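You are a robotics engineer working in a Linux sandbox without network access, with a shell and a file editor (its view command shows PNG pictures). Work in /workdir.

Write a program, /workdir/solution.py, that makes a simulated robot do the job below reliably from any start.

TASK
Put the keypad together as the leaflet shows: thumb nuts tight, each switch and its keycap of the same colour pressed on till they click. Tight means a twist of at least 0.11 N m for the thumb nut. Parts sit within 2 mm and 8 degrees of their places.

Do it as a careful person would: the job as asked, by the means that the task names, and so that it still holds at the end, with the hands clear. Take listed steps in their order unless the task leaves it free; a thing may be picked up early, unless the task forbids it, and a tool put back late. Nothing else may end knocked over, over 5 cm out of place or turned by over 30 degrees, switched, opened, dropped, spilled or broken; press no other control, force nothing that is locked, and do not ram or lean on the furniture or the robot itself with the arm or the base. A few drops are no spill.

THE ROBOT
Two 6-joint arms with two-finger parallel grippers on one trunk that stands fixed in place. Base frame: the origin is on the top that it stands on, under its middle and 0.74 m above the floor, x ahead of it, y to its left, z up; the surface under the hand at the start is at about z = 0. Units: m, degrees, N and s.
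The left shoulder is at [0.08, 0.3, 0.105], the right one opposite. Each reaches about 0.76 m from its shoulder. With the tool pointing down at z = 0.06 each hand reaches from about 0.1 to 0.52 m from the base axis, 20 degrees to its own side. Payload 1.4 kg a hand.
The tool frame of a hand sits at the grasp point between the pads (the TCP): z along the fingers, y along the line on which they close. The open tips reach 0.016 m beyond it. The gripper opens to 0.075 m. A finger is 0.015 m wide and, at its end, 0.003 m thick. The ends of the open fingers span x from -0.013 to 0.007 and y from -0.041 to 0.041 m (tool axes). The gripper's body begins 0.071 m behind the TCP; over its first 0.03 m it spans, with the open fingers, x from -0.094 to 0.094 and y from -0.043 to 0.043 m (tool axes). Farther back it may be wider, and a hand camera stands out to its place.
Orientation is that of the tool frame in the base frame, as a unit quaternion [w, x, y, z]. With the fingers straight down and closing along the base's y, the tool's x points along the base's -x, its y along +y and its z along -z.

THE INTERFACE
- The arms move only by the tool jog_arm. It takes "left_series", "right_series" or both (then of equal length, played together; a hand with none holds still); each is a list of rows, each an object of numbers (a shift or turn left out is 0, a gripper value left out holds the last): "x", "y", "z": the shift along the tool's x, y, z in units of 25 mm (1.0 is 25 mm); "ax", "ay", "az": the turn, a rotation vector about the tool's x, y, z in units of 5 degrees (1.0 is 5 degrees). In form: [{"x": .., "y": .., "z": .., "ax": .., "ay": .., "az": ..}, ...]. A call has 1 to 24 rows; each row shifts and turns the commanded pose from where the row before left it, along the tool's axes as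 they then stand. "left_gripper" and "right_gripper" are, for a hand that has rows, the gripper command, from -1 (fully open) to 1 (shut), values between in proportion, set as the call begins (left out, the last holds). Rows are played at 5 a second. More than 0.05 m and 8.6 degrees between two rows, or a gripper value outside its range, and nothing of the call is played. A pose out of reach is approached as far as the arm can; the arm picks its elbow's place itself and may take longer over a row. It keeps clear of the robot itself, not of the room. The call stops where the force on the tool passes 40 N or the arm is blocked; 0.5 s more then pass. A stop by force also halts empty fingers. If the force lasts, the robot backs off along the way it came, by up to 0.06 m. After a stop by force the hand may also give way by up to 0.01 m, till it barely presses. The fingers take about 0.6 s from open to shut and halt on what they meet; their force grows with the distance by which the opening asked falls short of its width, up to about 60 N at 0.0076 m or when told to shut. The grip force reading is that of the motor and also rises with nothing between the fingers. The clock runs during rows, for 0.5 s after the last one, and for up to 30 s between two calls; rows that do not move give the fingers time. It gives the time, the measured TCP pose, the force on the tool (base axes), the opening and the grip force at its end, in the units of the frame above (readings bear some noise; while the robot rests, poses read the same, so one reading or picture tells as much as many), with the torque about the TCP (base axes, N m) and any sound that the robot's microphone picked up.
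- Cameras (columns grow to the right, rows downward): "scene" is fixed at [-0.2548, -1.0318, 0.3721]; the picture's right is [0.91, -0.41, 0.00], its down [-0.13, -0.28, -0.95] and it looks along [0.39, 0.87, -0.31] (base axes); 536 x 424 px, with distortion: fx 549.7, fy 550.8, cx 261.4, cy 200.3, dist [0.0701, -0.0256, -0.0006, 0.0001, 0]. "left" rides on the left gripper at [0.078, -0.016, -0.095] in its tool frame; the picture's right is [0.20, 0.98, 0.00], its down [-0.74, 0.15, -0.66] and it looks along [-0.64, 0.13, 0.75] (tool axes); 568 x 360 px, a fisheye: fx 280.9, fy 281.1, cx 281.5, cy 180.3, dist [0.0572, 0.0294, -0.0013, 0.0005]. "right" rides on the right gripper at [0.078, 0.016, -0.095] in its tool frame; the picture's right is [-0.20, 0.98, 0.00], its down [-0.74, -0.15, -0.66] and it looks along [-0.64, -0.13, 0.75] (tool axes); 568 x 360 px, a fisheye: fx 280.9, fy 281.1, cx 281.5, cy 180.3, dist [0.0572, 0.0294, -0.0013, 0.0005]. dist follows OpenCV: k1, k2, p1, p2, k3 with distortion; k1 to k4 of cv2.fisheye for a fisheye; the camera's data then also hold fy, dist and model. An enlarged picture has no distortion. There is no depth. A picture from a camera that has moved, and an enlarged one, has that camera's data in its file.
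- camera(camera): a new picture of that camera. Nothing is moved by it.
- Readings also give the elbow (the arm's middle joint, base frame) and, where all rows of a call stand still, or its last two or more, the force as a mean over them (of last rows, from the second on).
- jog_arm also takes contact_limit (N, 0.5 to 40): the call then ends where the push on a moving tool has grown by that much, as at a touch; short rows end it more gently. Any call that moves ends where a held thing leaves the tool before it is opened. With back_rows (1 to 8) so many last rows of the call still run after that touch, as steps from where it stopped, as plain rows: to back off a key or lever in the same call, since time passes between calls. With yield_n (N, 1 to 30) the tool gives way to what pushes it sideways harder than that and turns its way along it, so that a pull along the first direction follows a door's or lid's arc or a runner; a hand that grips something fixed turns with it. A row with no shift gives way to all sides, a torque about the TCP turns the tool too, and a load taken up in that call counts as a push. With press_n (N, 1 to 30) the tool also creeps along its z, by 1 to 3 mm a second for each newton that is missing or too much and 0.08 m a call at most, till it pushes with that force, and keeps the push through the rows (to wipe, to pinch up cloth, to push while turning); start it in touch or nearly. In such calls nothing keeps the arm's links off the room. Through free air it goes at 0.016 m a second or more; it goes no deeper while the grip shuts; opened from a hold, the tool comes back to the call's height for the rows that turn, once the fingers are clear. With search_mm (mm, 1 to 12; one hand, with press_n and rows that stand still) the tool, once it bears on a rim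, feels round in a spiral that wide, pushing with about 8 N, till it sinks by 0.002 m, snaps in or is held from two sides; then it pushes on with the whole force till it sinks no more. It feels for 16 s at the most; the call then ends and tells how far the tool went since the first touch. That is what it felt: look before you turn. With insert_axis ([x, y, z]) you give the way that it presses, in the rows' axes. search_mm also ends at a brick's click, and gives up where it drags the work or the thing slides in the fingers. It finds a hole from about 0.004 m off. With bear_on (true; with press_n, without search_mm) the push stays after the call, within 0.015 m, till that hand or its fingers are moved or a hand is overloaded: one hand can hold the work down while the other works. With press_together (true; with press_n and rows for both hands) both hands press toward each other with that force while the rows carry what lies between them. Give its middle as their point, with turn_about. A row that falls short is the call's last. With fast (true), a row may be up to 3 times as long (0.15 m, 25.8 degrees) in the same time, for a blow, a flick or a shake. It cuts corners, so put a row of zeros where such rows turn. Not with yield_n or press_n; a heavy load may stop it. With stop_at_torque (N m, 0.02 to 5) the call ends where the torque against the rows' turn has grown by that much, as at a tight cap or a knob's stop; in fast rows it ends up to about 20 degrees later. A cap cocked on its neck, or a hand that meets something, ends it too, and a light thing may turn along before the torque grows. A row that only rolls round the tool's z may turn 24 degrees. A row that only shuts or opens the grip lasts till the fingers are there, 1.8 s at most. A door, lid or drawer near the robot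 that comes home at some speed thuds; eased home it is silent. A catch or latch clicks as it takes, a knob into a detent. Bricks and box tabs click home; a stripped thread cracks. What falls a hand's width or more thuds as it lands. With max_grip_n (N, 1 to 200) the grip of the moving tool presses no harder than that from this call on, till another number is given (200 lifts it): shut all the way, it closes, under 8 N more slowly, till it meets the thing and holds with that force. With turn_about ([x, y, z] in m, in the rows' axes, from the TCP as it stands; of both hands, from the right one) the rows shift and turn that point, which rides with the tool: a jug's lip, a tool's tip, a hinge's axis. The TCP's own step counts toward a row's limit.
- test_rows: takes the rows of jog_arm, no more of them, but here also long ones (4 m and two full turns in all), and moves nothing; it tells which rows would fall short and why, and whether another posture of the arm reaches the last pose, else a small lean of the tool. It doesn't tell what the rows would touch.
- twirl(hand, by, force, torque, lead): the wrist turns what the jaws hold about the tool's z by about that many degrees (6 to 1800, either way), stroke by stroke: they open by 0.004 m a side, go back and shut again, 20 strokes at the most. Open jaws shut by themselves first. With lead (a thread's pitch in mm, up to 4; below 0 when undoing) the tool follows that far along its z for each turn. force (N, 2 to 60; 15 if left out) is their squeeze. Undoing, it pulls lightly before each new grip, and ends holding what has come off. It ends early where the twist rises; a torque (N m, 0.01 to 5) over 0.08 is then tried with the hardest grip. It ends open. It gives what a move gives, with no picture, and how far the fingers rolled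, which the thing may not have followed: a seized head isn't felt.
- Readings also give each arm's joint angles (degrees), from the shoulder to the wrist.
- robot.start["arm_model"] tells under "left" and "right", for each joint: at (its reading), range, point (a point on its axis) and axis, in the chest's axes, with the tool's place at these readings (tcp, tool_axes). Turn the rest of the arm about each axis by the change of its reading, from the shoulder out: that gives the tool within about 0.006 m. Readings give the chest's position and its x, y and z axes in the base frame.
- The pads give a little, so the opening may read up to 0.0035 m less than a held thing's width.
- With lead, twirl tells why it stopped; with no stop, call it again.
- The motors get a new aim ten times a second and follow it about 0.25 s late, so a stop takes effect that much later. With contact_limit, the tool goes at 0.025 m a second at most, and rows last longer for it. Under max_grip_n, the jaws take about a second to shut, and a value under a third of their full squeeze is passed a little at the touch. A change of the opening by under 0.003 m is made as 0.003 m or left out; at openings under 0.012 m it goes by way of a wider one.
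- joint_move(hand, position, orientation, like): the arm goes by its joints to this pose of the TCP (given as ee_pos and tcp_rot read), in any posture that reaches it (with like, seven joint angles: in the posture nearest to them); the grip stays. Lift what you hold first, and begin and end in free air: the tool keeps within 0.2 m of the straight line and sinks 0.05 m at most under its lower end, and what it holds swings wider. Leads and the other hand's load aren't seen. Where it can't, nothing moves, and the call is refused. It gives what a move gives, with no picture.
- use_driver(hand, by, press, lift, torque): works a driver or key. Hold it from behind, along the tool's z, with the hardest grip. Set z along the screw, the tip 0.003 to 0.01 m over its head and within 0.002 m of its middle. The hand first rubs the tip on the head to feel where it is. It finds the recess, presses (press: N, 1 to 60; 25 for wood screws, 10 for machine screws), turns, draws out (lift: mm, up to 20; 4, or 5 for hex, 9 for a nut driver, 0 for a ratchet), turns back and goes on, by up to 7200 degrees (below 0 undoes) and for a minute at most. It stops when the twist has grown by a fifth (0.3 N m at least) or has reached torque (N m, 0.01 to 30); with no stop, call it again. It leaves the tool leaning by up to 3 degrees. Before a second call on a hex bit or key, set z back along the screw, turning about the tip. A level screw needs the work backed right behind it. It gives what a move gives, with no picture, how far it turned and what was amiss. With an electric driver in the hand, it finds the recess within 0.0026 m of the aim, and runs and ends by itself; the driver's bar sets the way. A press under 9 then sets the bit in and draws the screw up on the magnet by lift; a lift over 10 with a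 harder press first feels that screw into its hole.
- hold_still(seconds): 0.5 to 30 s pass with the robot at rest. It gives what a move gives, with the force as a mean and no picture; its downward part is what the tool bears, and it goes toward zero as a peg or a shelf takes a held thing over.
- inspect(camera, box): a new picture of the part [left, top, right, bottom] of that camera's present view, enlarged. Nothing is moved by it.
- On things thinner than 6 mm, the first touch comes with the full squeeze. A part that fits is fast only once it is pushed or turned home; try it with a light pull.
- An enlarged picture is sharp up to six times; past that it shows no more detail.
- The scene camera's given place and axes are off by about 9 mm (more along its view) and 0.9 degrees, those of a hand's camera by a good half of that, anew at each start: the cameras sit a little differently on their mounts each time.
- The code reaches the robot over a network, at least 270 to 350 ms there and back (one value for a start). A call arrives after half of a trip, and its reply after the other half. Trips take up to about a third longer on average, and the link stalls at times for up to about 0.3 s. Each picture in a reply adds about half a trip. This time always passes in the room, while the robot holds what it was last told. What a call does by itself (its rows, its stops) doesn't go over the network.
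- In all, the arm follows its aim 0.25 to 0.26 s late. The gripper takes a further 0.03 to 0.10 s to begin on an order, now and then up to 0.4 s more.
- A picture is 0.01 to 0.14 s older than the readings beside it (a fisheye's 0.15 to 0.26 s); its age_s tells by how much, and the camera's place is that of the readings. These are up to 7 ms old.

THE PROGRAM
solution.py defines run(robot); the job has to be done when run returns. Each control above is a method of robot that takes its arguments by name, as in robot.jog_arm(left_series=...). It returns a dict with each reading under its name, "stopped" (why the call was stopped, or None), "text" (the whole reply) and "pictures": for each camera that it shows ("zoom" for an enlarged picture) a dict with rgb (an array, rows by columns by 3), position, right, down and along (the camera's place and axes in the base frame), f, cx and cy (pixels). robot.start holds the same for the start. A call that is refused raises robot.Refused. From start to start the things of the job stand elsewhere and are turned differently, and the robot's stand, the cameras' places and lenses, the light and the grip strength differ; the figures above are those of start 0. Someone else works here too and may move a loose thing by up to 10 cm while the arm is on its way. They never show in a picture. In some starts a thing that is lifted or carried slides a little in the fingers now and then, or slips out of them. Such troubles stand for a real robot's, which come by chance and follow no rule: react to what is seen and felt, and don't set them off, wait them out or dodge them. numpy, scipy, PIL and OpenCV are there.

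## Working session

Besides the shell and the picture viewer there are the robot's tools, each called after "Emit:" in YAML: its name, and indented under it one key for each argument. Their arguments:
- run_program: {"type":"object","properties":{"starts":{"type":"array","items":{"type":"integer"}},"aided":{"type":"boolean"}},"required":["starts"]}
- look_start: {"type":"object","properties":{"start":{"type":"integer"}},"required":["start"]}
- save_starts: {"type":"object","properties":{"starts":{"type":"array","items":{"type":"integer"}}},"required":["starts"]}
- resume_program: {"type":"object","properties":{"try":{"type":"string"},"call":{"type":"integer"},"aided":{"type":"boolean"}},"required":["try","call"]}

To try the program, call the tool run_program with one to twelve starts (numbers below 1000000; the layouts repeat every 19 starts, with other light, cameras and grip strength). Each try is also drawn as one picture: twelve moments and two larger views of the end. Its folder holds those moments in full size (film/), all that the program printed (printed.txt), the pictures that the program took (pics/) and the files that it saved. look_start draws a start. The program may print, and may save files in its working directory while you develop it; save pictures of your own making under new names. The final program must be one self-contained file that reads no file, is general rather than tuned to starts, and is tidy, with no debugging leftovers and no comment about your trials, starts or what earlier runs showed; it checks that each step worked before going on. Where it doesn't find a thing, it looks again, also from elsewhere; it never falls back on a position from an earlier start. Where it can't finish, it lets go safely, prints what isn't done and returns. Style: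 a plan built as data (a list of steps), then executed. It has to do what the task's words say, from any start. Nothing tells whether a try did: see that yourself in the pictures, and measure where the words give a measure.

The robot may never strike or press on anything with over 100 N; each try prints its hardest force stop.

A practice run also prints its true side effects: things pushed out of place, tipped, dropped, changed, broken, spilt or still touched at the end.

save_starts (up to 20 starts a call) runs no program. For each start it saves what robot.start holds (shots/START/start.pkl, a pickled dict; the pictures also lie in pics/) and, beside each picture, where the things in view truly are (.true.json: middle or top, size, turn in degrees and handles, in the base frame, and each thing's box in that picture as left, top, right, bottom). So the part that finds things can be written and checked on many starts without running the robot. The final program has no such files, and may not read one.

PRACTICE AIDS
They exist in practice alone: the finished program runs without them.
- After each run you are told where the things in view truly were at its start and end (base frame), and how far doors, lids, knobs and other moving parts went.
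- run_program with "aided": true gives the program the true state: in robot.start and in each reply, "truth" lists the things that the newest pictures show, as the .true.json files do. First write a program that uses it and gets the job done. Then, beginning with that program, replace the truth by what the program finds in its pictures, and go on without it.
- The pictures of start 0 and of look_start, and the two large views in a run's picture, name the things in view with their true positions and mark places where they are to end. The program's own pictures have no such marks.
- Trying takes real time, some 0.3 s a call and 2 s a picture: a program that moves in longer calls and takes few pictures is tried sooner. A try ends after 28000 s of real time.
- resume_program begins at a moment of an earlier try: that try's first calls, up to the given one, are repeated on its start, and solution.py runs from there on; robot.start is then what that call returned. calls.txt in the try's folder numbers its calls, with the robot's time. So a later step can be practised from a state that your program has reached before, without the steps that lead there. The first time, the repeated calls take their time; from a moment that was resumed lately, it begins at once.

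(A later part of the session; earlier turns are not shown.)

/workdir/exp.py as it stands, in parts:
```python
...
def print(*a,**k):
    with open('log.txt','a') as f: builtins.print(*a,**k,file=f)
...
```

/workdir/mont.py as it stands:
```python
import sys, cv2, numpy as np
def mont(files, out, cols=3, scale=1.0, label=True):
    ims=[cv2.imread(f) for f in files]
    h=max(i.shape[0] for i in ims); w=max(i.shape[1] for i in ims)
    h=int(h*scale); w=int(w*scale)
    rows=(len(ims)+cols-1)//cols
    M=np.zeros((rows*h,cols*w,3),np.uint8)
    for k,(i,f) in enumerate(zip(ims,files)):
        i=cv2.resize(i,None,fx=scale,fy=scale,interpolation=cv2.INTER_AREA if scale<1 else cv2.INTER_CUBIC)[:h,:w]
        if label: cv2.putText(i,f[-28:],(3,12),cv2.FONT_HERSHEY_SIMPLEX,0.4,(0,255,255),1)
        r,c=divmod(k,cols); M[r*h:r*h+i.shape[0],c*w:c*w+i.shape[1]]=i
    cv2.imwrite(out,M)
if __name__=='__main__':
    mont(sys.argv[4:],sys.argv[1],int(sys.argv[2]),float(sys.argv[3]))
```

Emit:
run_program:
  starts: [107,108,109,110,111,112,113,114,115,116,117,118]

```text
start 107: the program ran to its end; ended at 1492 s after 1115 calls; force stops 0; side effects: none; picture: runs/066_start107/film.png
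truly, at the start (base frame, m): keypad case middle [0.322, 0.235, 0.015], turned 178.0 degrees; circuit board middle [0.425, 0.607, 0.013], turned -82.0 degrees; switch plate middle [0.45, 0.08, 0.016], turned -90.0 degrees; thumb nut middle [0.425, 0.31, 0.006], turned -26.0 degrees; thumb nut middle [0.392, 0.412, 0.006], turned 137.0 degrees; red switch middle [0.218, 0.475, 0.008], turned 113.0 degrees; orange switch middle [0.273, 0.36, 0.008], turned 126.0 degrees; yellow switch middle [0.331, 0.561, 0.014], turned -171.0 degrees; green switch middle [0.37, 0.37, 0.008], turned 171.0 degrees; blue switch middle [0.608, 0.559, 0.008], turned -131.0 degrees; purple switch middle [0.364, 0.622, 0.014], turned 77.0 degrees; red keycap middle [0.172, 0.081, 0.006], turned -47.0 degrees; orange keycap middle [0.284, 0.118, 0.012], turned -88.0 degrees; yellow keycap middle [0.162, 0.222, 0.006], turned -38.0 degrees; green keycap middle [0.254, 0.304, 0.006], turned 106.0 degrees; blue keycap middle [0.165, 0.409, 0.006], turned -118.0 degrees
truly, at the end (base frame, m): keypad case middle [0.321, 0.235, 0.015], turned 178.0 degrees; circuit board middle [0.321, 0.232, 0.014], turned 178.0 degrees; switch plate middle [0.321, 0.235, 0.02], turned -2.0 degrees; thumb nut middle [0.235, 0.238, 0.028], turned -8.0 degrees; thumb nut middle [0.407, 0.232, 0.028], turned 178.0 degrees; red switch middle [0.369, 0.233, 0.025], turned 87.0 degrees; yellow switch middle [0.33, 0.234, 0.025], turned 88.0 degrees; purple switch middle [0.273, 0.236, 0.025], turned -3.0 degrees; red keycap middle [0.369, 0.233, 0.035], turned 88.0 degrees; orange keycap middle [0.35, 0.234, 0.035], turned -2.0 degrees; yellow keycap middle [0.33, 0.234, 0.035], turned -92.0 degrees; green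 keycap middle [0.311, 0.235, 0.035], turned 89.0 degrees; blue keycap middle [0.292, 0.236, 0.035], turned -92.0 degrees; purple keycap middle [0.273, 0.236, 0.035], turned 88.0 degrees; lid clip middle [0.37, -0.386, 0.015], turned -90.0 degrees; battery lid middle [0.37, -0.49, 0.015], turned -90.0 degrees
The keypad is put together.

start 108: the program ran to its end; ended at 1678 s after 1218 calls; force stops 1, the hardest at 40 N; side effects: none; picture: runs/066_start108/film.png
truly, at the start (base frame, m): keypad case middle [0.347, 0.037, 0.015], turned -89.0 degrees; circuit board middle [0.444, 0.273, 0.013], turned -95.0 degrees; switch plate middle [0.45, -0.22, 0.016], turned -90.0 degrees; thumb nut middle [0.418, 0.372, 0.012], turned 93.0 degrees; thumb nut middle [0.202, -0.237, 0.006], turned 29.0 degrees; red switch middle [0.244, -0.011, 0.008], turned -43.0 degrees; orange switch middle [0.408, 0.024, 0.008], turned -18.0 degrees; yellow switch middle [0.476, -0.028, 0.008], turned 92.0 degrees; green switch middle [0.489, 0.201, 0.008], turned 20.0 degrees; blue switch middle [0.404, 0.145, 0.008], turned -105.0 degrees; purple switch middle [0.339, 0.262, 0.014], turned -147.0 degrees; red keycap middle [0.542, -0.232, 0.006], turned -55.0 degrees; orange keycap middle [0.405, -0.229, 0.012], turned 142.0 degrees; yellow keycap middle [0.223, -0.077, 0.006], turned 167.0 degrees; green keycap middle [0.454, -0.361, 0.006], turned -50.0 degrees; blue keycap middle [0.271, -0.158, 0.012], turned 162.0 degrees
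truly, at the end (base frame, m): keypad case middle [0.348, 0.038, 0.015], turned -90.0 degrees; circuit board middle [0.349, 0.038, 0.014], turned -90.0 degrees; switch plate middle [0.347, 0.038, 0.02], turned -90.0 degrees; thumb nut middle [0.347, 0.124, 0.028], turned -171.0 degrees; thumb nut middle [0.348, -0.048, 0.028], turned 140.0 degrees; green switch middle [0.348, 0.028, 0.025], turned -180.0 degrees; blue switch middle [0.348, 0.009, 0.025], turned -90.0 degrees; purple switch middle [0.348, -0.01, 0.025], turned 90.0 degrees; red keycap middle [0.347, 0.085, 0.035], turned 0.0 degrees; orange keycap middle [0.347, 0.066, 0.035], turned 180.0 degrees; yellow keycap middle [0.347, 0.047, 0.035], turned 90.0 degrees; green keycap middle [0.348, 0.028, 0.035], turned 0.0 degrees; blue keycap middle [0.348, 0.009, 0.035], turned -179.0 degrees; purple keycap middle [0.348, -0.01, 0.035], turned -91.0 degrees; switch board middle [0.357, 0.28, 0.007], turned -95.0 degrees; rest middle [0.37, -0.54, 0.007], turned -90.0 degrees
click the yellow keycap: the left arm was stopped in row 1 (left hand): the force on the tool passed its limit at 40 N (the readings are from after the stop); the commanded pose is now the measured one
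The keypad is put together.

start 109: the program ran to its end; ended at 1834 s after 1299 calls; force stops 0; side effects: none; picture: runs/066_start109/film.png
truly, at the start (base frame, m): keypad case middle [0.232, -0.227, 0.015], turned -10.0 degrees; circuit board middle [0.465, 0.052, 0.013], turned -92.0 degrees; switch plate middle [0.459, -0.435, 0.016], turned -93.0 degrees; thumb nut middle [0.117, 0.015, 0.006], turned -175.0 degrees; thumb nut middle [0.128, -0.386, 0.006], turned -77.0 degrees; red switch middle [0.436, -0.122, 0.008], turned -138.0 degrees; orange switch middle [0.382, 0.145, 0.014], turned -19.0 degrees; yellow switch middle [0.329, 0.153, 0.014], turned 132.0 degrees; green switch middle [0.302, -0.089, 0.008], turned 13.0 degrees; blue switch middle [0.261, -0.144, 0.008], turned -22.0 degrees; purple switch middle [0.49, -0.214, 0.008], turned -176.0 degrees; red keycap middle [0.406, -0.266, 0.006], turned -21.0 degrees; orange keycap middle [0.196, -0.555, 0.006], turned 45.0 degrees; yellow keycap middle [0.174, -0.299, 0.006], turned -146.0 degrees; green keycap middle [0.449, -0.179, 0.006], turned -7.0 degrees; blue keycap middle [0.506, -0.408, 0.01], turned -11.0 degrees
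truly, at the end (base frame, m): keypad case middle [0.212, -0.201, 0.015], turned -33.0 degrees; circuit board middle [0.213, -0.199, 0.014], turned -33.0 degrees; switch plate middle [0.212, -0.201, 0.02], turned -33.0 degrees; thumb nut middle [0.14, -0.154, 0.028], turned 124.0 degrees; thumb nut middle [0.284, -0.248, 0.028], turned 14.0 degrees; red switch middle [0.172, -0.175, 0.025], turned -123.0 degrees; green switch middle [0.22, -0.206, 0.025], turned -33.0 degrees; blue switch middle [0.236, -0.217, 0.025], turned -124.0 degrees; purple switch middle [0.252, -0.227, 0.025], turned -123.0 degrees; red keycap middle [0.172, -0.175, 0.035], turned 57.0 degrees; orange keycap middle [0.188, -0.186, 0.035], turned -123.0 degrees; yellow keycap middle [0.204, -0.196, 0.035], turned 58.0 degrees; green keycap middle [0.22, -0.206, 0.035], turned -123.0 degrees; blue keycap middle [0.236, -0.217, 0.035], turned -33.0 degrees; purple keycap middle [0.252, -0.227, 0.035], turned 147.0 degrees; keycap board middle [0.374, -0.431, 0.007], turned -93.0 degrees
The keypad is put together.

start 110: the program ran to its end; ended at 2093 s after 1545 calls; force stops 0; side effects: none; picture: runs/066_start110/film.png
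truly, at the start (base frame, m): keypad case middle [0.108, 0.077, 0.015], turned 100.0 degrees; circuit board middle [0.402, 0.26, 0.013], turned -90.0 degrees; switch plate middle [0.395, -0.203, 0.016], turned -89.0 degrees; thumb nut middle [0.225, 0.176, 0.012], turned 99.0 degrees; thumb nut middle [0.363, 0.08, 0.006], turned 120.0 degrees; red switch middle [0.453, 0.334, 0.008], turned -114.0 degrees; orange switch middle [0.272, 0.279, 0.014], turned 51.0 degrees; yellow switch middle [0.503, 0.289, 0.008], turned -48.0 degrees; green switch middle [0.26, 0.359, 0.014], turned -144.0 degrees; blue switch middle [0.372, 0.379, 0.007], turned 67.0 degrees; purple switch middle [0.136, 0.23, 0.008], turned 53.0 degrees; red keycap middle [0.434, -0.25, 0.012], turned 9.0 degrees; orange keycap middle [0.338, 0.025, 0.006], turned 83.0 degrees; yellow keycap middle [0.307, -0.39, 0.006], turned 64.0 degrees; green keycap middle [0.218, -0.063, 0.006], turned 163.0 degrees; blue keycap middle [0.113, -0.12, 0.006], turned 92.0 degrees
truly, at the end (base frame, m): keypad case middle [0.112, 0.077, 0.015], turned 102.0 degrees; circuit board middle [0.11, 0.076, 0.014], turned 102.0 degrees; switch plate middle [0.112, 0.077, 0.02], turned -78.0 degrees; thumb nut middle [0.13, -0.007, 0.028], turned 57.0 degrees; thumb nut middle [0.093, 0.161, 0.028], turned -147.0 degrees; red switch middle [0.122, 0.03, 0.025], turned -77.0 degrees; orange switch middle [0.118, 0.049, 0.025], turned -78.0 degrees; yellow switch middle [0.114, 0.067, 0.025], turned -168.0 degrees; green switch middle [0.11, 0.086, 0.025], turned 102.0 degrees; blue switch middle [0.106, 0.105, 0.025], turned -78.0 degrees; purple switch middle [0.101, 0.123, 0.025], turned 102.0 degrees;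 red keycap middle [0.122, 0.03, 0.035], turned -167.0 degrees; orange keycap middle [0.118, 0.049, 0.035], turned 102.0 degrees; yellow keycap middle [0.114, 0.067, 0.035], turned -168.0 degrees; green keycap middle [0.11, 0.086, 0.035], turned 103.0 degrees; blue keycap middle [0.106, 0.105, 0.035], turned 12.0 degrees
The keypad is put together.

start 111: the program ran to its end; ended at 1622 s after 1130 calls; force stops 0; side effects: none; picture: runs/066_start111/film.png
truly, at the start (base frame, m): keypad case middle [0.289, 0.072, 0.015], turned 117.0 degrees; circuit board middle [0.463, 0.312, 0.013], turned -91.0 degrees; switch plate middle [0.463, -0.148, 0.016], turned -88.0 degrees; thumb nut middle [0.147, 0.445, 0.006], turned -24.0 degrees; thumb nut middle [0.397, 0.025, 0.006], turned 169.0 degrees; red switch middle [0.296, 0.257, 0.014], turned -169.0 degrees; orange switch middle [0.594, 0.313, 0.008], turned -34.0 degrees; yellow switch middle [0.498, 0.022, 0.008], turned 65.0 degrees; green switch middle [0.199, 0.283, 0.008], turned 70.0 degrees; blue switch middle [0.428, 0.198, 0.008], turned -65.0 degrees; purple switch middle [0.286, 0.398, 0.014], turned -124.0 degrees; red keycap middle [0.26, -0.093, 0.012], turned -41.0 degrees; orange keycap middle [0.151, 0.026, 0.006], turned -3.0 degrees; yellow keycap middle [0.379, -0.069, 0.012], turned -175.0 degrees; green keycap middle [0.402, 0.096, 0.006], turned -93.0 degrees; blue keycap middle [0.379, -0.182, 0.012], turned 83.0 degrees
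truly, at the end (base frame, m): keypad case middle [0.29, 0.072, 0.015], turned 116.0 degrees; circuit board middle [0.287, 0.071, 0.014], turned 116.0 degrees; switch plate middle [0.289, 0.071, 0.02], turned 116.0 degrees; thumb nut middle [0.328, -0.005, 0.028], turned -91.0 degrees; thumb nut middle [0.251, 0.149, 0.028], turned 144.0 degrees; red switch middle [0.311, 0.029, 0.025], turned 116.0 degrees; orange switch middle [0.302, 0.046, 0.025], turned -63.0 degrees; green switch middle [0.285, 0.08, 0.025], turned -64.0 degrees; blue switch middle [0.277, 0.097, 0.025], turned -64.0 degrees; purple switch middle [0.268, 0.114, 0.025], turned 116.0 degrees; red keycap middle [0.311, 0.029, 0.035], turned -153.0 degrees; orange keycap middle [0.302, 0.046, 0.035], turned 26.0 degrees; yellow keycap middle [0.294, 0.063, 0.035], turned -153.0 degrees; green keycap middle [0.285, 0.08, 0.035], turned -64.0 degrees; blue keycap middle [0.277, 0.097, 0.035], turned 117.0 degrees; purple keycap middle [0.268, 0.114, 0.035], turned 26.0 degrees
The keypad is put together.

start 112: the program ran to its end; ended at 1825 s after 1250 calls; force stops 0; side effects: none; picture: runs/066_start112/film.png
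truly, at the start (base frame, m): keypad case middle [0.346, 0.214, 0.015], turned -93.0 degrees; circuit board middle [0.393, 0.475, 0.013], turned -80.0 degrees; switch plate middle [0.472, -0.037, 0.016], turned -96.0 degrees; thumb nut middle [0.462, 0.303, 0.006], turned 163.0 degrees; thumb nut middle [0.425, 0.262, 0.006], turned -143.0 degrees; red switch middle [0.475, 0.351, 0.008], turned -3.0 degrees; orange switch middle [0.409, 0.307, 0.008], turned 94.0 degrees; yellow switch middle [0.233, 0.196, 0.008], turned 143.0 degrees; green switch middle [0.579, 0.527, 0.008], turned 52.0 degrees; blue switch middle [0.194, 0.163, 0.008], turned -152.0 degrees; purple switch middle [0.215, 0.386, 0.014], turned 17.0 degrees; red keycap middle [0.468, 0.239, 0.006], turned 3.0 degrees; orange keycap middle [0.48, 0.171, 0.006], turned -150.0 degrees; yellow keycap middle [0.194, 0.04, 0.006], turned -4.0 degrees; green keycap middle [0.433, 0.063, 0.012], turned 159.0 degrees; blue keycap middle [0.31, 0.061, 0.012], turned 57.0 degrees
truly, at the end (base frame, m): keypad case middle [0.345, 0.214, 0.015], turned -93.0 degrees; circuit board middle [0.347, 0.214, 0.014], turned -93.0 degrees; switch plate middle [0.345, 0.214, 0.02], turned -93.0 degrees; thumb nut middle [0.341, 0.128, 0.028], turned -140.0 degrees; thumb nut middle [0.35, 0.3, 0.028], turned -83.0 degrees; red switch middle [0.348, 0.262, 0.025], turned -3.0 degrees; orange switch middle [0.347, 0.243, 0.025], turned 177.0 degrees; yellow switch middle [0.346, 0.224, 0.025], turned -94.0 degrees; green switch middle [0.345, 0.205, 0.025], turned -93.0 degrees; blue switch middle [0.344, 0.186, 0.025], turned 87.0 degrees; purple switch middle [0.343, 0.167, 0.025], turned 176.0 degrees;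 red keycap middle [0.348, 0.262, 0.035], turned 177.0 degrees; orange keycap middle [0.347, 0.243, 0.035], turned -3.0 degrees; yellow keycap middle [0.346, 0.224, 0.035], turned 177.0 degrees; green keycap middle [0.345, 0.205, 0.035], turned 177.0 degrees; blue keycap middle [0.344, 0.186, 0.035], turned -3.0 degrees
tighten the brass nut: there is no way to take it
click the green switch: the green switch isn't where it was
click the green switch: the fingers don't get to the green switch
The keypad is put together.

start 113: the program ran to its end; ended at 1509 s after 1119 calls; force stops 0; side effects: none; picture: runs/066_start113/film.png
truly, at the start (base frame, m): keypad case middle [0.34, -0.083, 0.015], turned -90.0 degrees; circuit board middle [0.449, 0.186, 0.013], turned -84.0 degrees; switch plate middle [0.448, -0.323, 0.016], turned -88.0 degrees; thumb nut middle [0.335, 0.103, 0.012], turned 47.0 degrees; thumb nut middle [0.377, -0.421, 0.012], turned -125.0 degrees; red switch middle [0.271, 0.203, 0.014], turned -160.0 degrees; orange switch middle [0.213, 0.01, 0.008], turned -98.0 degrees; yellow switch middle [0.16, -0.078, 0.008], turned 152.0 degrees; green switch middle [0.142, 0.306, 0.008], turned 1.0 degrees; blue switch middle [0.407, -0.001, 0.008], turned 112.0 degrees; purple switch middle [0.256, -0.059, 0.008], turned 89.0 degrees; red keycap middle [0.491, -0.261, 0.01], turned 16.0 degrees; orange keycap middle [0.234, -0.316, 0.011], turned -28.0 degrees; yellow keycap middle [0.392, -0.289, 0.012], turned -76.0 degrees; green keycap middle [0.267, -0.499, 0.006], turned -93.0 degrees; blue keycap middle [0.455, -0.13, 0.006], turned 29.0 degrees
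truly, at the end (base frame, m): keypad case middle [0.341, -0.083, 0.015], turned -91.0 degrees; circuit board middle [0.343, -0.083, 0.014], turned -91.0 degrees; switch plate middle [0.341, -0.083, 0.02], turned 89.0 degrees; thumb nut middle [0.342, 0.003, 0.028], turned 115.0 degrees; thumb nut middle [0.34, -0.169, 0.028], turned -21.0 degrees; red switch middle [0.342, -0.035, 0.025], turned 179.0 degrees; green switch middle [0.341, -0.092, 0.025], turned -91.0 degrees; blue switch middle [0.34, -0.111, 0.025], turned 179.0 degrees; purple switch middle [0.34, -0.13, 0.025], turned 89.0 degrees; red keycap middle [0.342, -0.035, 0.035], turned 89.0 degrees; orange keycap middle [0.341, -0.054, 0.035], turned 180.0 degrees; yellow keycap middle [0.341, -0.073, 0.035], turned -1.0 degrees; green keycap middle [0.341, -0.092, 0.035], turned -1.0 degrees; blue keycap middle [0.34, -0.111, 0.035], turned -1.0 degrees; purple keycap middle [0.34, -0.13, 0.035], turned -1.0 degrees; keycap board middle [0.363, -0.327, 0.007], turned -88.0 degrees
The keypad is put together.

start 114: the program ran to its end; ended at 1845 s after 1332 calls; force stops 0; side effects: none; picture: runs/066_start114/film.png
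truly, at the start (base frame, m): keypad case middle [0.333, -0.187, 0.015], turned -72.0 degrees; circuit board middle [0.352, 0.06, 0.013], turned -90.0 degrees; switch plate middle [0.334, -0.424, 0.016], turned -90.0 degrees; thumb nut middle [0.151, 0.158, 0.012], turned -114.0 degrees; thumb nut middle [0.402, -0.426, 0.006], turned -81.0 degrees; red switch middle [0.107, 0.104, 0.008], turned -6.0 degrees; orange switch middle [0.205, -0.154, 0.008], turned 74.0 degrees; yellow switch middle [0.323, 0.15, 0.014], turned 28.0 degrees; green switch middle [0.307, -0.037, 0.014], turned 131.0 degrees; blue switch middle [0.038, -0.102, 0.008], turned -143.0 degrees; purple switch middle [0.437, 0.056, 0.008], turned 127.0 degrees; red keycap middle [0.286, -0.471, 0.012], turned 30.0 degrees; orange keycap middle [0.226, -0.254, 0.006], turned -160.0 degrees; yellow keycap middle [0.143, -0.448, 0.012], turned 45.0 degrees; green keycap middle [0.088, -0.445, 0.006], turned -156.0 degrees; blue keycap middle [0.245, -0.206, 0.006], turned 35.0 degrees
truly, at the end (base frame, m): keypad case middle [0.336, -0.186, 0.015], turned -73.0 degrees; circuit board middle [0.338, -0.185, 0.014], turned -73.0 degrees; switch plate middle [0.336, -0.185, 0.02], turned 107.0 degrees; thumb nut middle [0.362, -0.268, 0.028], turned 4.0 degrees; thumb nut middle [0.31, -0.104, 0.028], turned 139.0 degrees; red switch middle [0.322, -0.14, 0.025], turned 107.0 degrees; orange switch middle [0.327, -0.158, 0.025], turned 107.0 degrees; yellow switch middle [0.333, -0.177, 0.025], turned 106.0 degrees; green switch middle [0.339, -0.195, 0.025], turned 17.0 degrees; blue switch middle [0.345, -0.213, 0.025], turned 107.0 degrees; purple switch middle [0.35, -0.231, 0.025],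 turned 18.0 degrees; red keycap middle [0.322, -0.14, 0.035], turned -162.0 degrees; orange keycap middle [0.327, -0.158, 0.035], turned 18.0 degrees; yellow keycap middle [0.333, -0.177, 0.035], turned -73.0 degrees; green keycap middle [0.339, -0.195, 0.035], turned -73.0 degrees; blue keycap middle [0.345, -0.213, 0.035], turned -73.0 degrees
tighten the brass nut: there is no way to take it
tighten the brass nut: the brass nut isn't to be found
The keypad is put together.

start 115: the program ran to its end; ended at 1613 s after 1187 calls; force stops 0; side effects: none; picture: runs/066_start115/film.png
truly, at the start (base frame, m): keypad case middle [0.253, -0.077, 0.015], turned 178.0 degrees; circuit board middle [0.477, 0.181, 0.013], turned -89.0 degrees; switch plate middle [0.462, -0.333, 0.016], turned -92.0 degrees; thumb nut middle [0.235, 0.183, 0.006], turned 101.0 degrees; thumb nut middle [0.177, -0.198, 0.006], turned 1.0 degrees; red switch middle [0.296, -0.013, 0.008], turned -106.0 degrees; orange switch middle [0.281, 0.143, 0.014], turned 180.0 degrees; yellow switch middle [0.224, -0.167, 0.008], turned 175.0 degrees; green switch middle [0.589, 0.195, 0.008], turned 84.0 degrees; blue switch middle [0.414, 0.215, 0.014], turned 127.0 degrees; purple switch middle [0.417, -0.055, 0.008], turned -10.0 degrees; red keycap middle [0.178, -0.495, 0.006], turned 164.0 degrees; orange keycap middle [0.4, -0.155, 0.006], turned -2.0 degrees; yellow keycap middle [0.302, -0.395, 0.012], turned 136.0 degrees; green keycap middle [0.497, -0.039, 0.006], turned -108.0 degrees; blue keycap middle [0.28, -0.179, 0.006], turned -104.0 degrees
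truly, at the end (base frame, m): keypad case middle [0.253, -0.075, 0.015], turned 177.0 degrees; circuit board middle [0.253, -0.077, 0.014], turned 177.0 degrees; switch plate middle [0.253, -0.075, 0.02], turned -3.0 degrees; thumb nut middle [0.167, -0.071, 0.028], turned 114.0 degrees; thumb nut middle [0.339, -0.08, 0.028], turned 117.0 degrees; orange switch middle [0.282, -0.077, 0.025], turned 87.0 degrees; green switch middle [0.244, -0.075, 0.025], turned 87.0 degrees; blue switch middle [0.225, -0.074, 0.025], turned 178.0 degrees; purple switch middle [0.206, -0.073, 0.025], turned 87.0 degrees; red keycap middle [0.301, -0.078, 0.035], turned 177.0 degrees; orange keycap middle [0.282, -0.077, 0.035], turned -3.0 degrees; yellow keycap middle [0.263, -0.076, 0.035], turned 177.0 degrees; green keycap middle [0.244, -0.075, 0.035], turned 177.0 degrees; blue keycap middle [0.225, -0.074, 0.035], turned -93.0 degrees; purple keycap middle [0.206, -0.073, 0.035], turned -3.0 degrees; keycap board middle [0.377, -0.331, 0.007], turned -92.0 degrees
The keypad is put together.

start 116: the program ran to its end; ended at 1760 s after 1299 calls; force stops 0; side effects: none; picture: runs/066_start116/film.png
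truly, at the start (base frame, m): keypad case middle [0.3, 0.07, 0.015], turned -90.0 degrees; circuit board middle [0.397, 0.344, 0.013], turned -95.0 degrees; switch plate middle [0.347, -0.177, 0.016], turned -92.0 degrees; thumb nut middle [0.249, 0.201, 0.006], turned -30.0 degrees; thumb nut middle [0.364, -0.013, 0.006], turned -152.0 degrees; orange switch middle [0.449, 0.172, 0.008], turned -173.0 degrees; yellow switch middle [0.159, 0.279, 0.006], turned -13.0 degrees; green switch middle [0.39, 0.436, 0.014], turned -4.0 degrees; blue switch middle [0.29, 0.214, 0.008], turned -134.0 degrees; purple switch middle [0.107, 0.112, 0.008], turned -5.0 degrees; red keycap middle [0.432, -0.024, 0.006], turned 157.0 degrees; orange keycap middle [0.338, -0.312, 0.006], turned 57.0 degrees; yellow keycap middle [0.244, 0.037, 0.006], turned -173.0 degrees; green keycap middle [0.202, -0.254, 0.012], turned -58.0 degrees; blue keycap middle [0.132, -0.122, 0.01], turned 120.0 degrees; purple keycap middle [0.166, -0.017, 0.006], turned 84.0 degrees
truly, at the end (base frame, m): keypad case middle [0.303, 0.07, 0.015], turned -91.0 degrees; circuit board middle [0.304, 0.07, 0.014], turned -91.0 degrees; switch plate middle [0.303, 0.07, 0.02], turned -91.0 degrees; thumb nut middle [0.305, 0.156, 0.028], turned 8.0 degrees; thumb nut middle [0.3, -0.016, 0.028], turned -3.0 degrees; red switch middle [0.304, 0.118, 0.025], turned 89.0 degrees; yellow switch middle [0.303, 0.08, 0.025], turned -91.0 degrees; green switch middle [0.302, 0.061, 0.025], turned -91.0 degrees; blue switch middle [0.302, 0.041, 0.025], turned 179.0 degrees; red keycap middle [0.304, 0.118, 0.035], turned 89.0 degrees; orange keycap middle [0.303, 0.099, 0.035], turned 179.0 degrees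; yellow keycap middle [0.303, 0.08, 0.035], turned 179.0 degrees; green keycap middle [0.302, 0.061, 0.035], turned -91.0 degrees; blue keycap middle [0.302, 0.041, 0.035], turned 179.0 degrees; purple keycap middle [0.301, 0.022, 0.035], turned 89.0 degrees; switch board middle [0.31, 0.351, 0.007], turned -95.0 degrees
click the red switch: the fingers didn't close on the red switch
The keypad is put together.

start 117: the program ran to its end; ended at 1703 s after 1244 calls; force stops 0; side effects: none; picture: runs/066_start117/film.png
truly, at the start (base frame, m): keypad case middle [0.224, 0.152, 0.015], turned 2.0 degrees; circuit board middle [0.452, 0.31, 0.013], turned -90.0 degrees; switch plate middle [0.368, -0.113, 0.016], turned -87.0 degrees; thumb nut middle [0.161, 0.231, 0.006], turned -65.0 degrees; thumb nut middle [0.444, -0.067, 0.006], turned -119.0 degrees; red switch middle [0.298, 0.39, 0.014], turned -79.0 degrees; orange switch middle [0.421, 0.128, 0.008], turned 145.0 degrees; yellow switch middle [0.404, 0.407, 0.014], turned 119.0 degrees; blue switch middle [0.51, 0.318, 0.008], turned 161.0 degrees; purple switch middle [0.416, 0.215, 0.014], turned -164.0 degrees; red keycap middle [0.149, -0.021, 0.009], turned -14.0 degrees; orange keycap middle [0.472, 0.069, 0.006], turned -140.0 degrees; yellow keycap middle [0.314, -0.073, 0.012], turned 25.0 degrees; green keycap middle [0.415, 0.17, 0.006], turned 125.0 degrees; blue keycap middle [0.297, -0.25, 0.006], turned 110.0 degrees; purple keycap middle [0.373, 0.105, 0.006], turned 141.0 degrees
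truly, at the end (base frame, m): keypad case middle [0.224, 0.153, 0.015], turned 2.0 degrees; circuit board middle [0.224, 0.155, 0.014], turned 2.0 degrees; switch plate middle [0.224, 0.153, 0.02], turned 2.0 degrees; thumb nut middle [0.138, 0.15, 0.028], turned -41.0 degrees; thumb nut middle [0.31, 0.156, 0.028], turned 13.0 degrees; red switch middle [0.176, 0.151, 0.025], turned -88.0 degrees; orange switch middle [0.196, 0.152, 0.025], turned -178.0 degrees; yellow switch middle [0.215, 0.153, 0.025], turned 92.0 degrees; green switch middle [0.234, 0.153, 0.025], turned -177.0 degrees; blue switch middle [0.253, 0.154, 0.025], turned -88.0 degrees; purple switch middle [0.272, 0.155, 0.025], turned -178.0 degrees; red keycap middle [0.176, 0.151, 0.035], turned 3.0 degrees; orange keycap middle [0.196, 0.152, 0.035], turned 2.0 degrees; yellow keycap middle [0.215, 0.153, 0.035], turned -178.0 degrees; green keycap middle [0.234, 0.153, 0.035], turned -178.0 degrees; blue keycap middle [0.253, 0.154, 0.035], turned -177.0 degrees
click the blue switch: the fingers didn't close on the blue switch
The keypad is put together.

start 118: the program ran to its end; ended at 1774 s after 1246 calls; force stops 0; side effects: none; picture: runs/066_start118/film.png
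truly, at the start (base frame, m): keypad case middle [0.426, 0.211, 0.015], turned 78.0 degrees; circuit board middle [0.472, 0.452, 0.013], turned -87.0 degrees; switch plate middle [0.443, -0.019, 0.016], turned -92.0 degrees; thumb nut middle [0.181, 0.2, 0.006], turned -67.0 degrees; thumb nut middle [0.146, 0.146, 0.006], turned 122.0 degrees; red switch middle [0.393, 0.494, 0.014], turned 145.0 degrees; orange switch middle [0.181, 0.537, 0.008], turned 125.0 degrees; yellow switch middle [0.41, 0.539, 0.014], turned -4.0 degrees; green switch middle [0.119, 0.467, 0.008], turned -103.0 degrees; blue switch middle [0.306, 0.593, 0.008], turned -9.0 degrees; purple switch middle [0.406, 0.331, 0.006], turned -78.0 degrees; red keycap middle [0.059, 0.059, 0.006], turned 50.0 degrees; orange keycap middle [0.259, 0.154, 0.006], turned 146.0 degrees; yellow keycap middle [0.57, -0.033, 0.006], turned 125.0 degrees; green keycap middle [0.353, 0.071, 0.012], turned 49.0 degrees; blue keycap middle [0.519, -0.099, 0.006], turned 164.0 degrees
truly, at the end (base frame, m): keypad case middle [0.426, 0.211, 0.015], turned 77.0 degrees; circuit board middle [0.424, 0.212, 0.014], turned 77.0 degrees; switch plate middle [0.426, 0.212, 0.02], turned -102.0 degrees; thumb nut middle [0.407, 0.127, 0.028], turned 58.0 degrees; thumb nut middle [0.444, 0.295, 0.028], turned -172.0 degrees; red switch middle [0.415, 0.165, 0.025], turned -13.0 degrees; orange switch middle [0.42, 0.184, 0.025], turned -13.0 degrees; yellow switch middle [0.424, 0.202, 0.025], turned 168.0 degrees; green switch middle [0.428, 0.221, 0.025], turned -102.0 degrees; blue switch middle [0.432, 0.239, 0.025], turned -12.0 degrees; purple switch middle [0.436, 0.258, 0.025], turned 168.0 degrees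; red keycap middle [0.415, 0.165, 0.035], turned 78.0 degrees; orange keycap middle [0.42, 0.184, 0.035], turned 77.0 degrees; yellow keycap middle [0.424, 0.202, 0.035], turned 167.0 degrees; green keycap middle [0.428, 0.221, 0.035], turned 168.0 degrees; blue keycap middle [0.432, 0.239, 0.035], turned -104.0 degrees
click the purple switch: the purple switch can't be made out in the fingers
The keypad is put together.
```

```bash
cd /workdir && cmp solution.py runs/066_start107/solution.py && cp solution.py built_c.py && rm -rf src_c && cp -r src src_c; files=""; for s in 107 108 109 110 111 112 113 114 115 116 117 118; do files="$files $(ls runs/066_start$s/pics/*_zoom.png | sort -t/ -k4 -n | tail -1)"; done; python mont.py v/end66.png 4 0.62 $files; head -3 runs/066_start107/calls.txt | cut -c1-250; grep -m3 -n "torque" runs/066_start107/calls.txt | cut -c1-300; ls runs/066_start107
```

```text
1 0.4 s test_rows
2 3.0 s jog_arm
3 4.2 s jog_arm
calls.txt
film
film.png
pics
printed.txt
solution.py
```

View /workdir/v/end66.png

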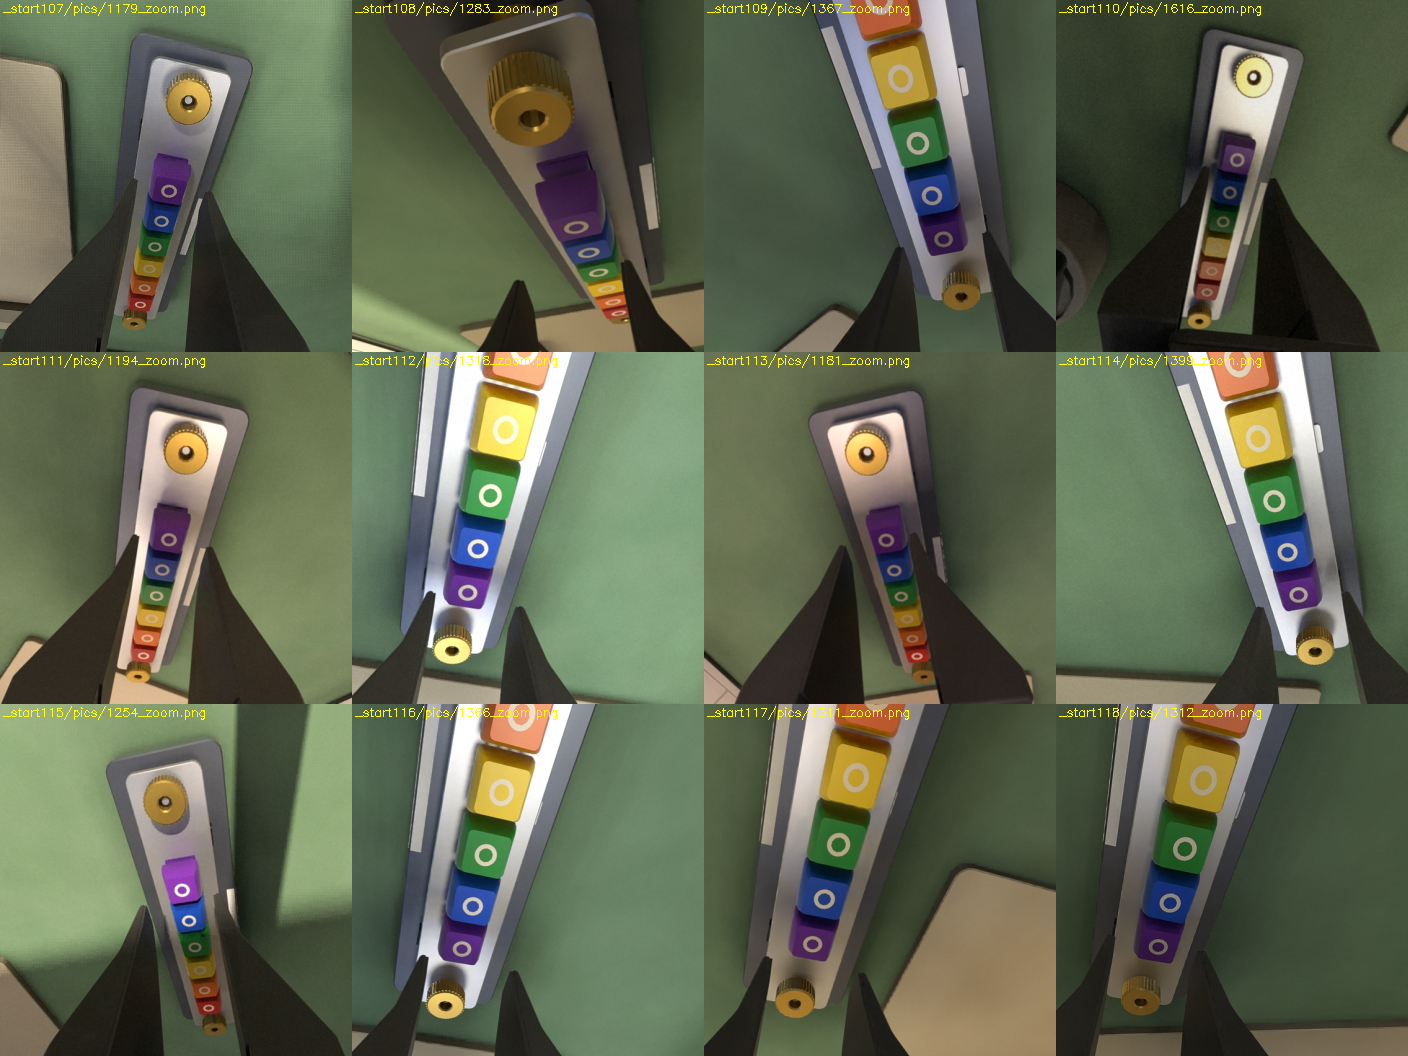

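```bash
cd /workdir && cat > u6.py <<'EOF'
import glob,cv2,numpy as np,sys
H={'purple':(130,150),'blue':(105,120),'red':(0,4),'green':(60,72)}
for s,c in ((118,'purple'),(117,'blue'),(116,'red'),(112,'green')):
    fs=sorted(glob.glob(f'runs/066_start{s}/pics/*_zoom.png'),key=lambda f:int(f.split('/')[-1].split('_')[0]))
    out=[]
    for f in fs:
        im=cv2.imread(f); h=cv2.cvtColor(cv2.resize(im,(96,96)),cv2.COLOR_BGR2HSV)[16:80,16:80]
        hu=h[...,0].astype(int); lo,hi=H[c]
        m=(((hu>=lo)&(hu<=hi))|((c=='red')&(hu>=175)))&(h[...,1]>130)
        if m.mean()>0.07: out.append(f.split('/')[-1].split('_')[0])
    print(s,c,' '.join(out))
EOF
python u6.py
```

```text
118 purple 886 900 903 905 907 909 911 913 915 927 933 937 940 944 1273 1277 1279 1283 1300
117 blue 066 891 893 895 909 912 914 919 1192 1195 1198 1204 1227 1234 1238 1240 1244
116 red 604 612 616 618 645 654 676 680 683 689 694 1107 1110 1113 1118 1252 1254 1256 1258
112 green 843 876 895 897 899 904 1197 1200 1203 1208
```

```bash
cd /workdir && pick(){ for f in $(ls runs/066_start$1/pics/*_zoom.png | awk -F/ -v a=$2 -v b=$3 '{split($4,p,"_"); if(p[1]+0>=a && p[1]+0<=b) print p[1]+0, $0}' | sort -n | cut -d' ' -f2 | head -8); do echo -n "$f "; done; }; python mont.py v/retry66.png 8 0.31 $(pick 118 868 903) $(pick 117 868 896) $(pick 116 600 654) $(pick 112 836 880)
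```

```text
(no output)
```

View /workdir/v/retry66.png

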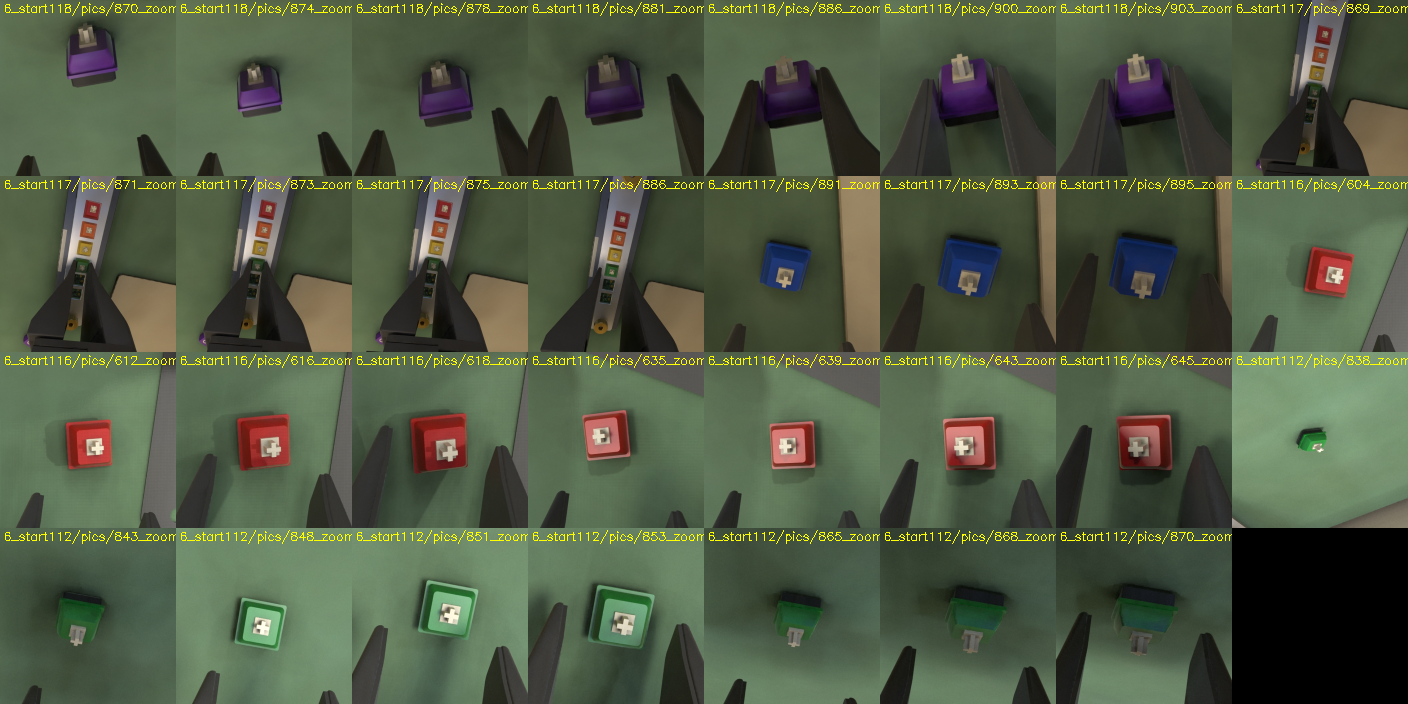

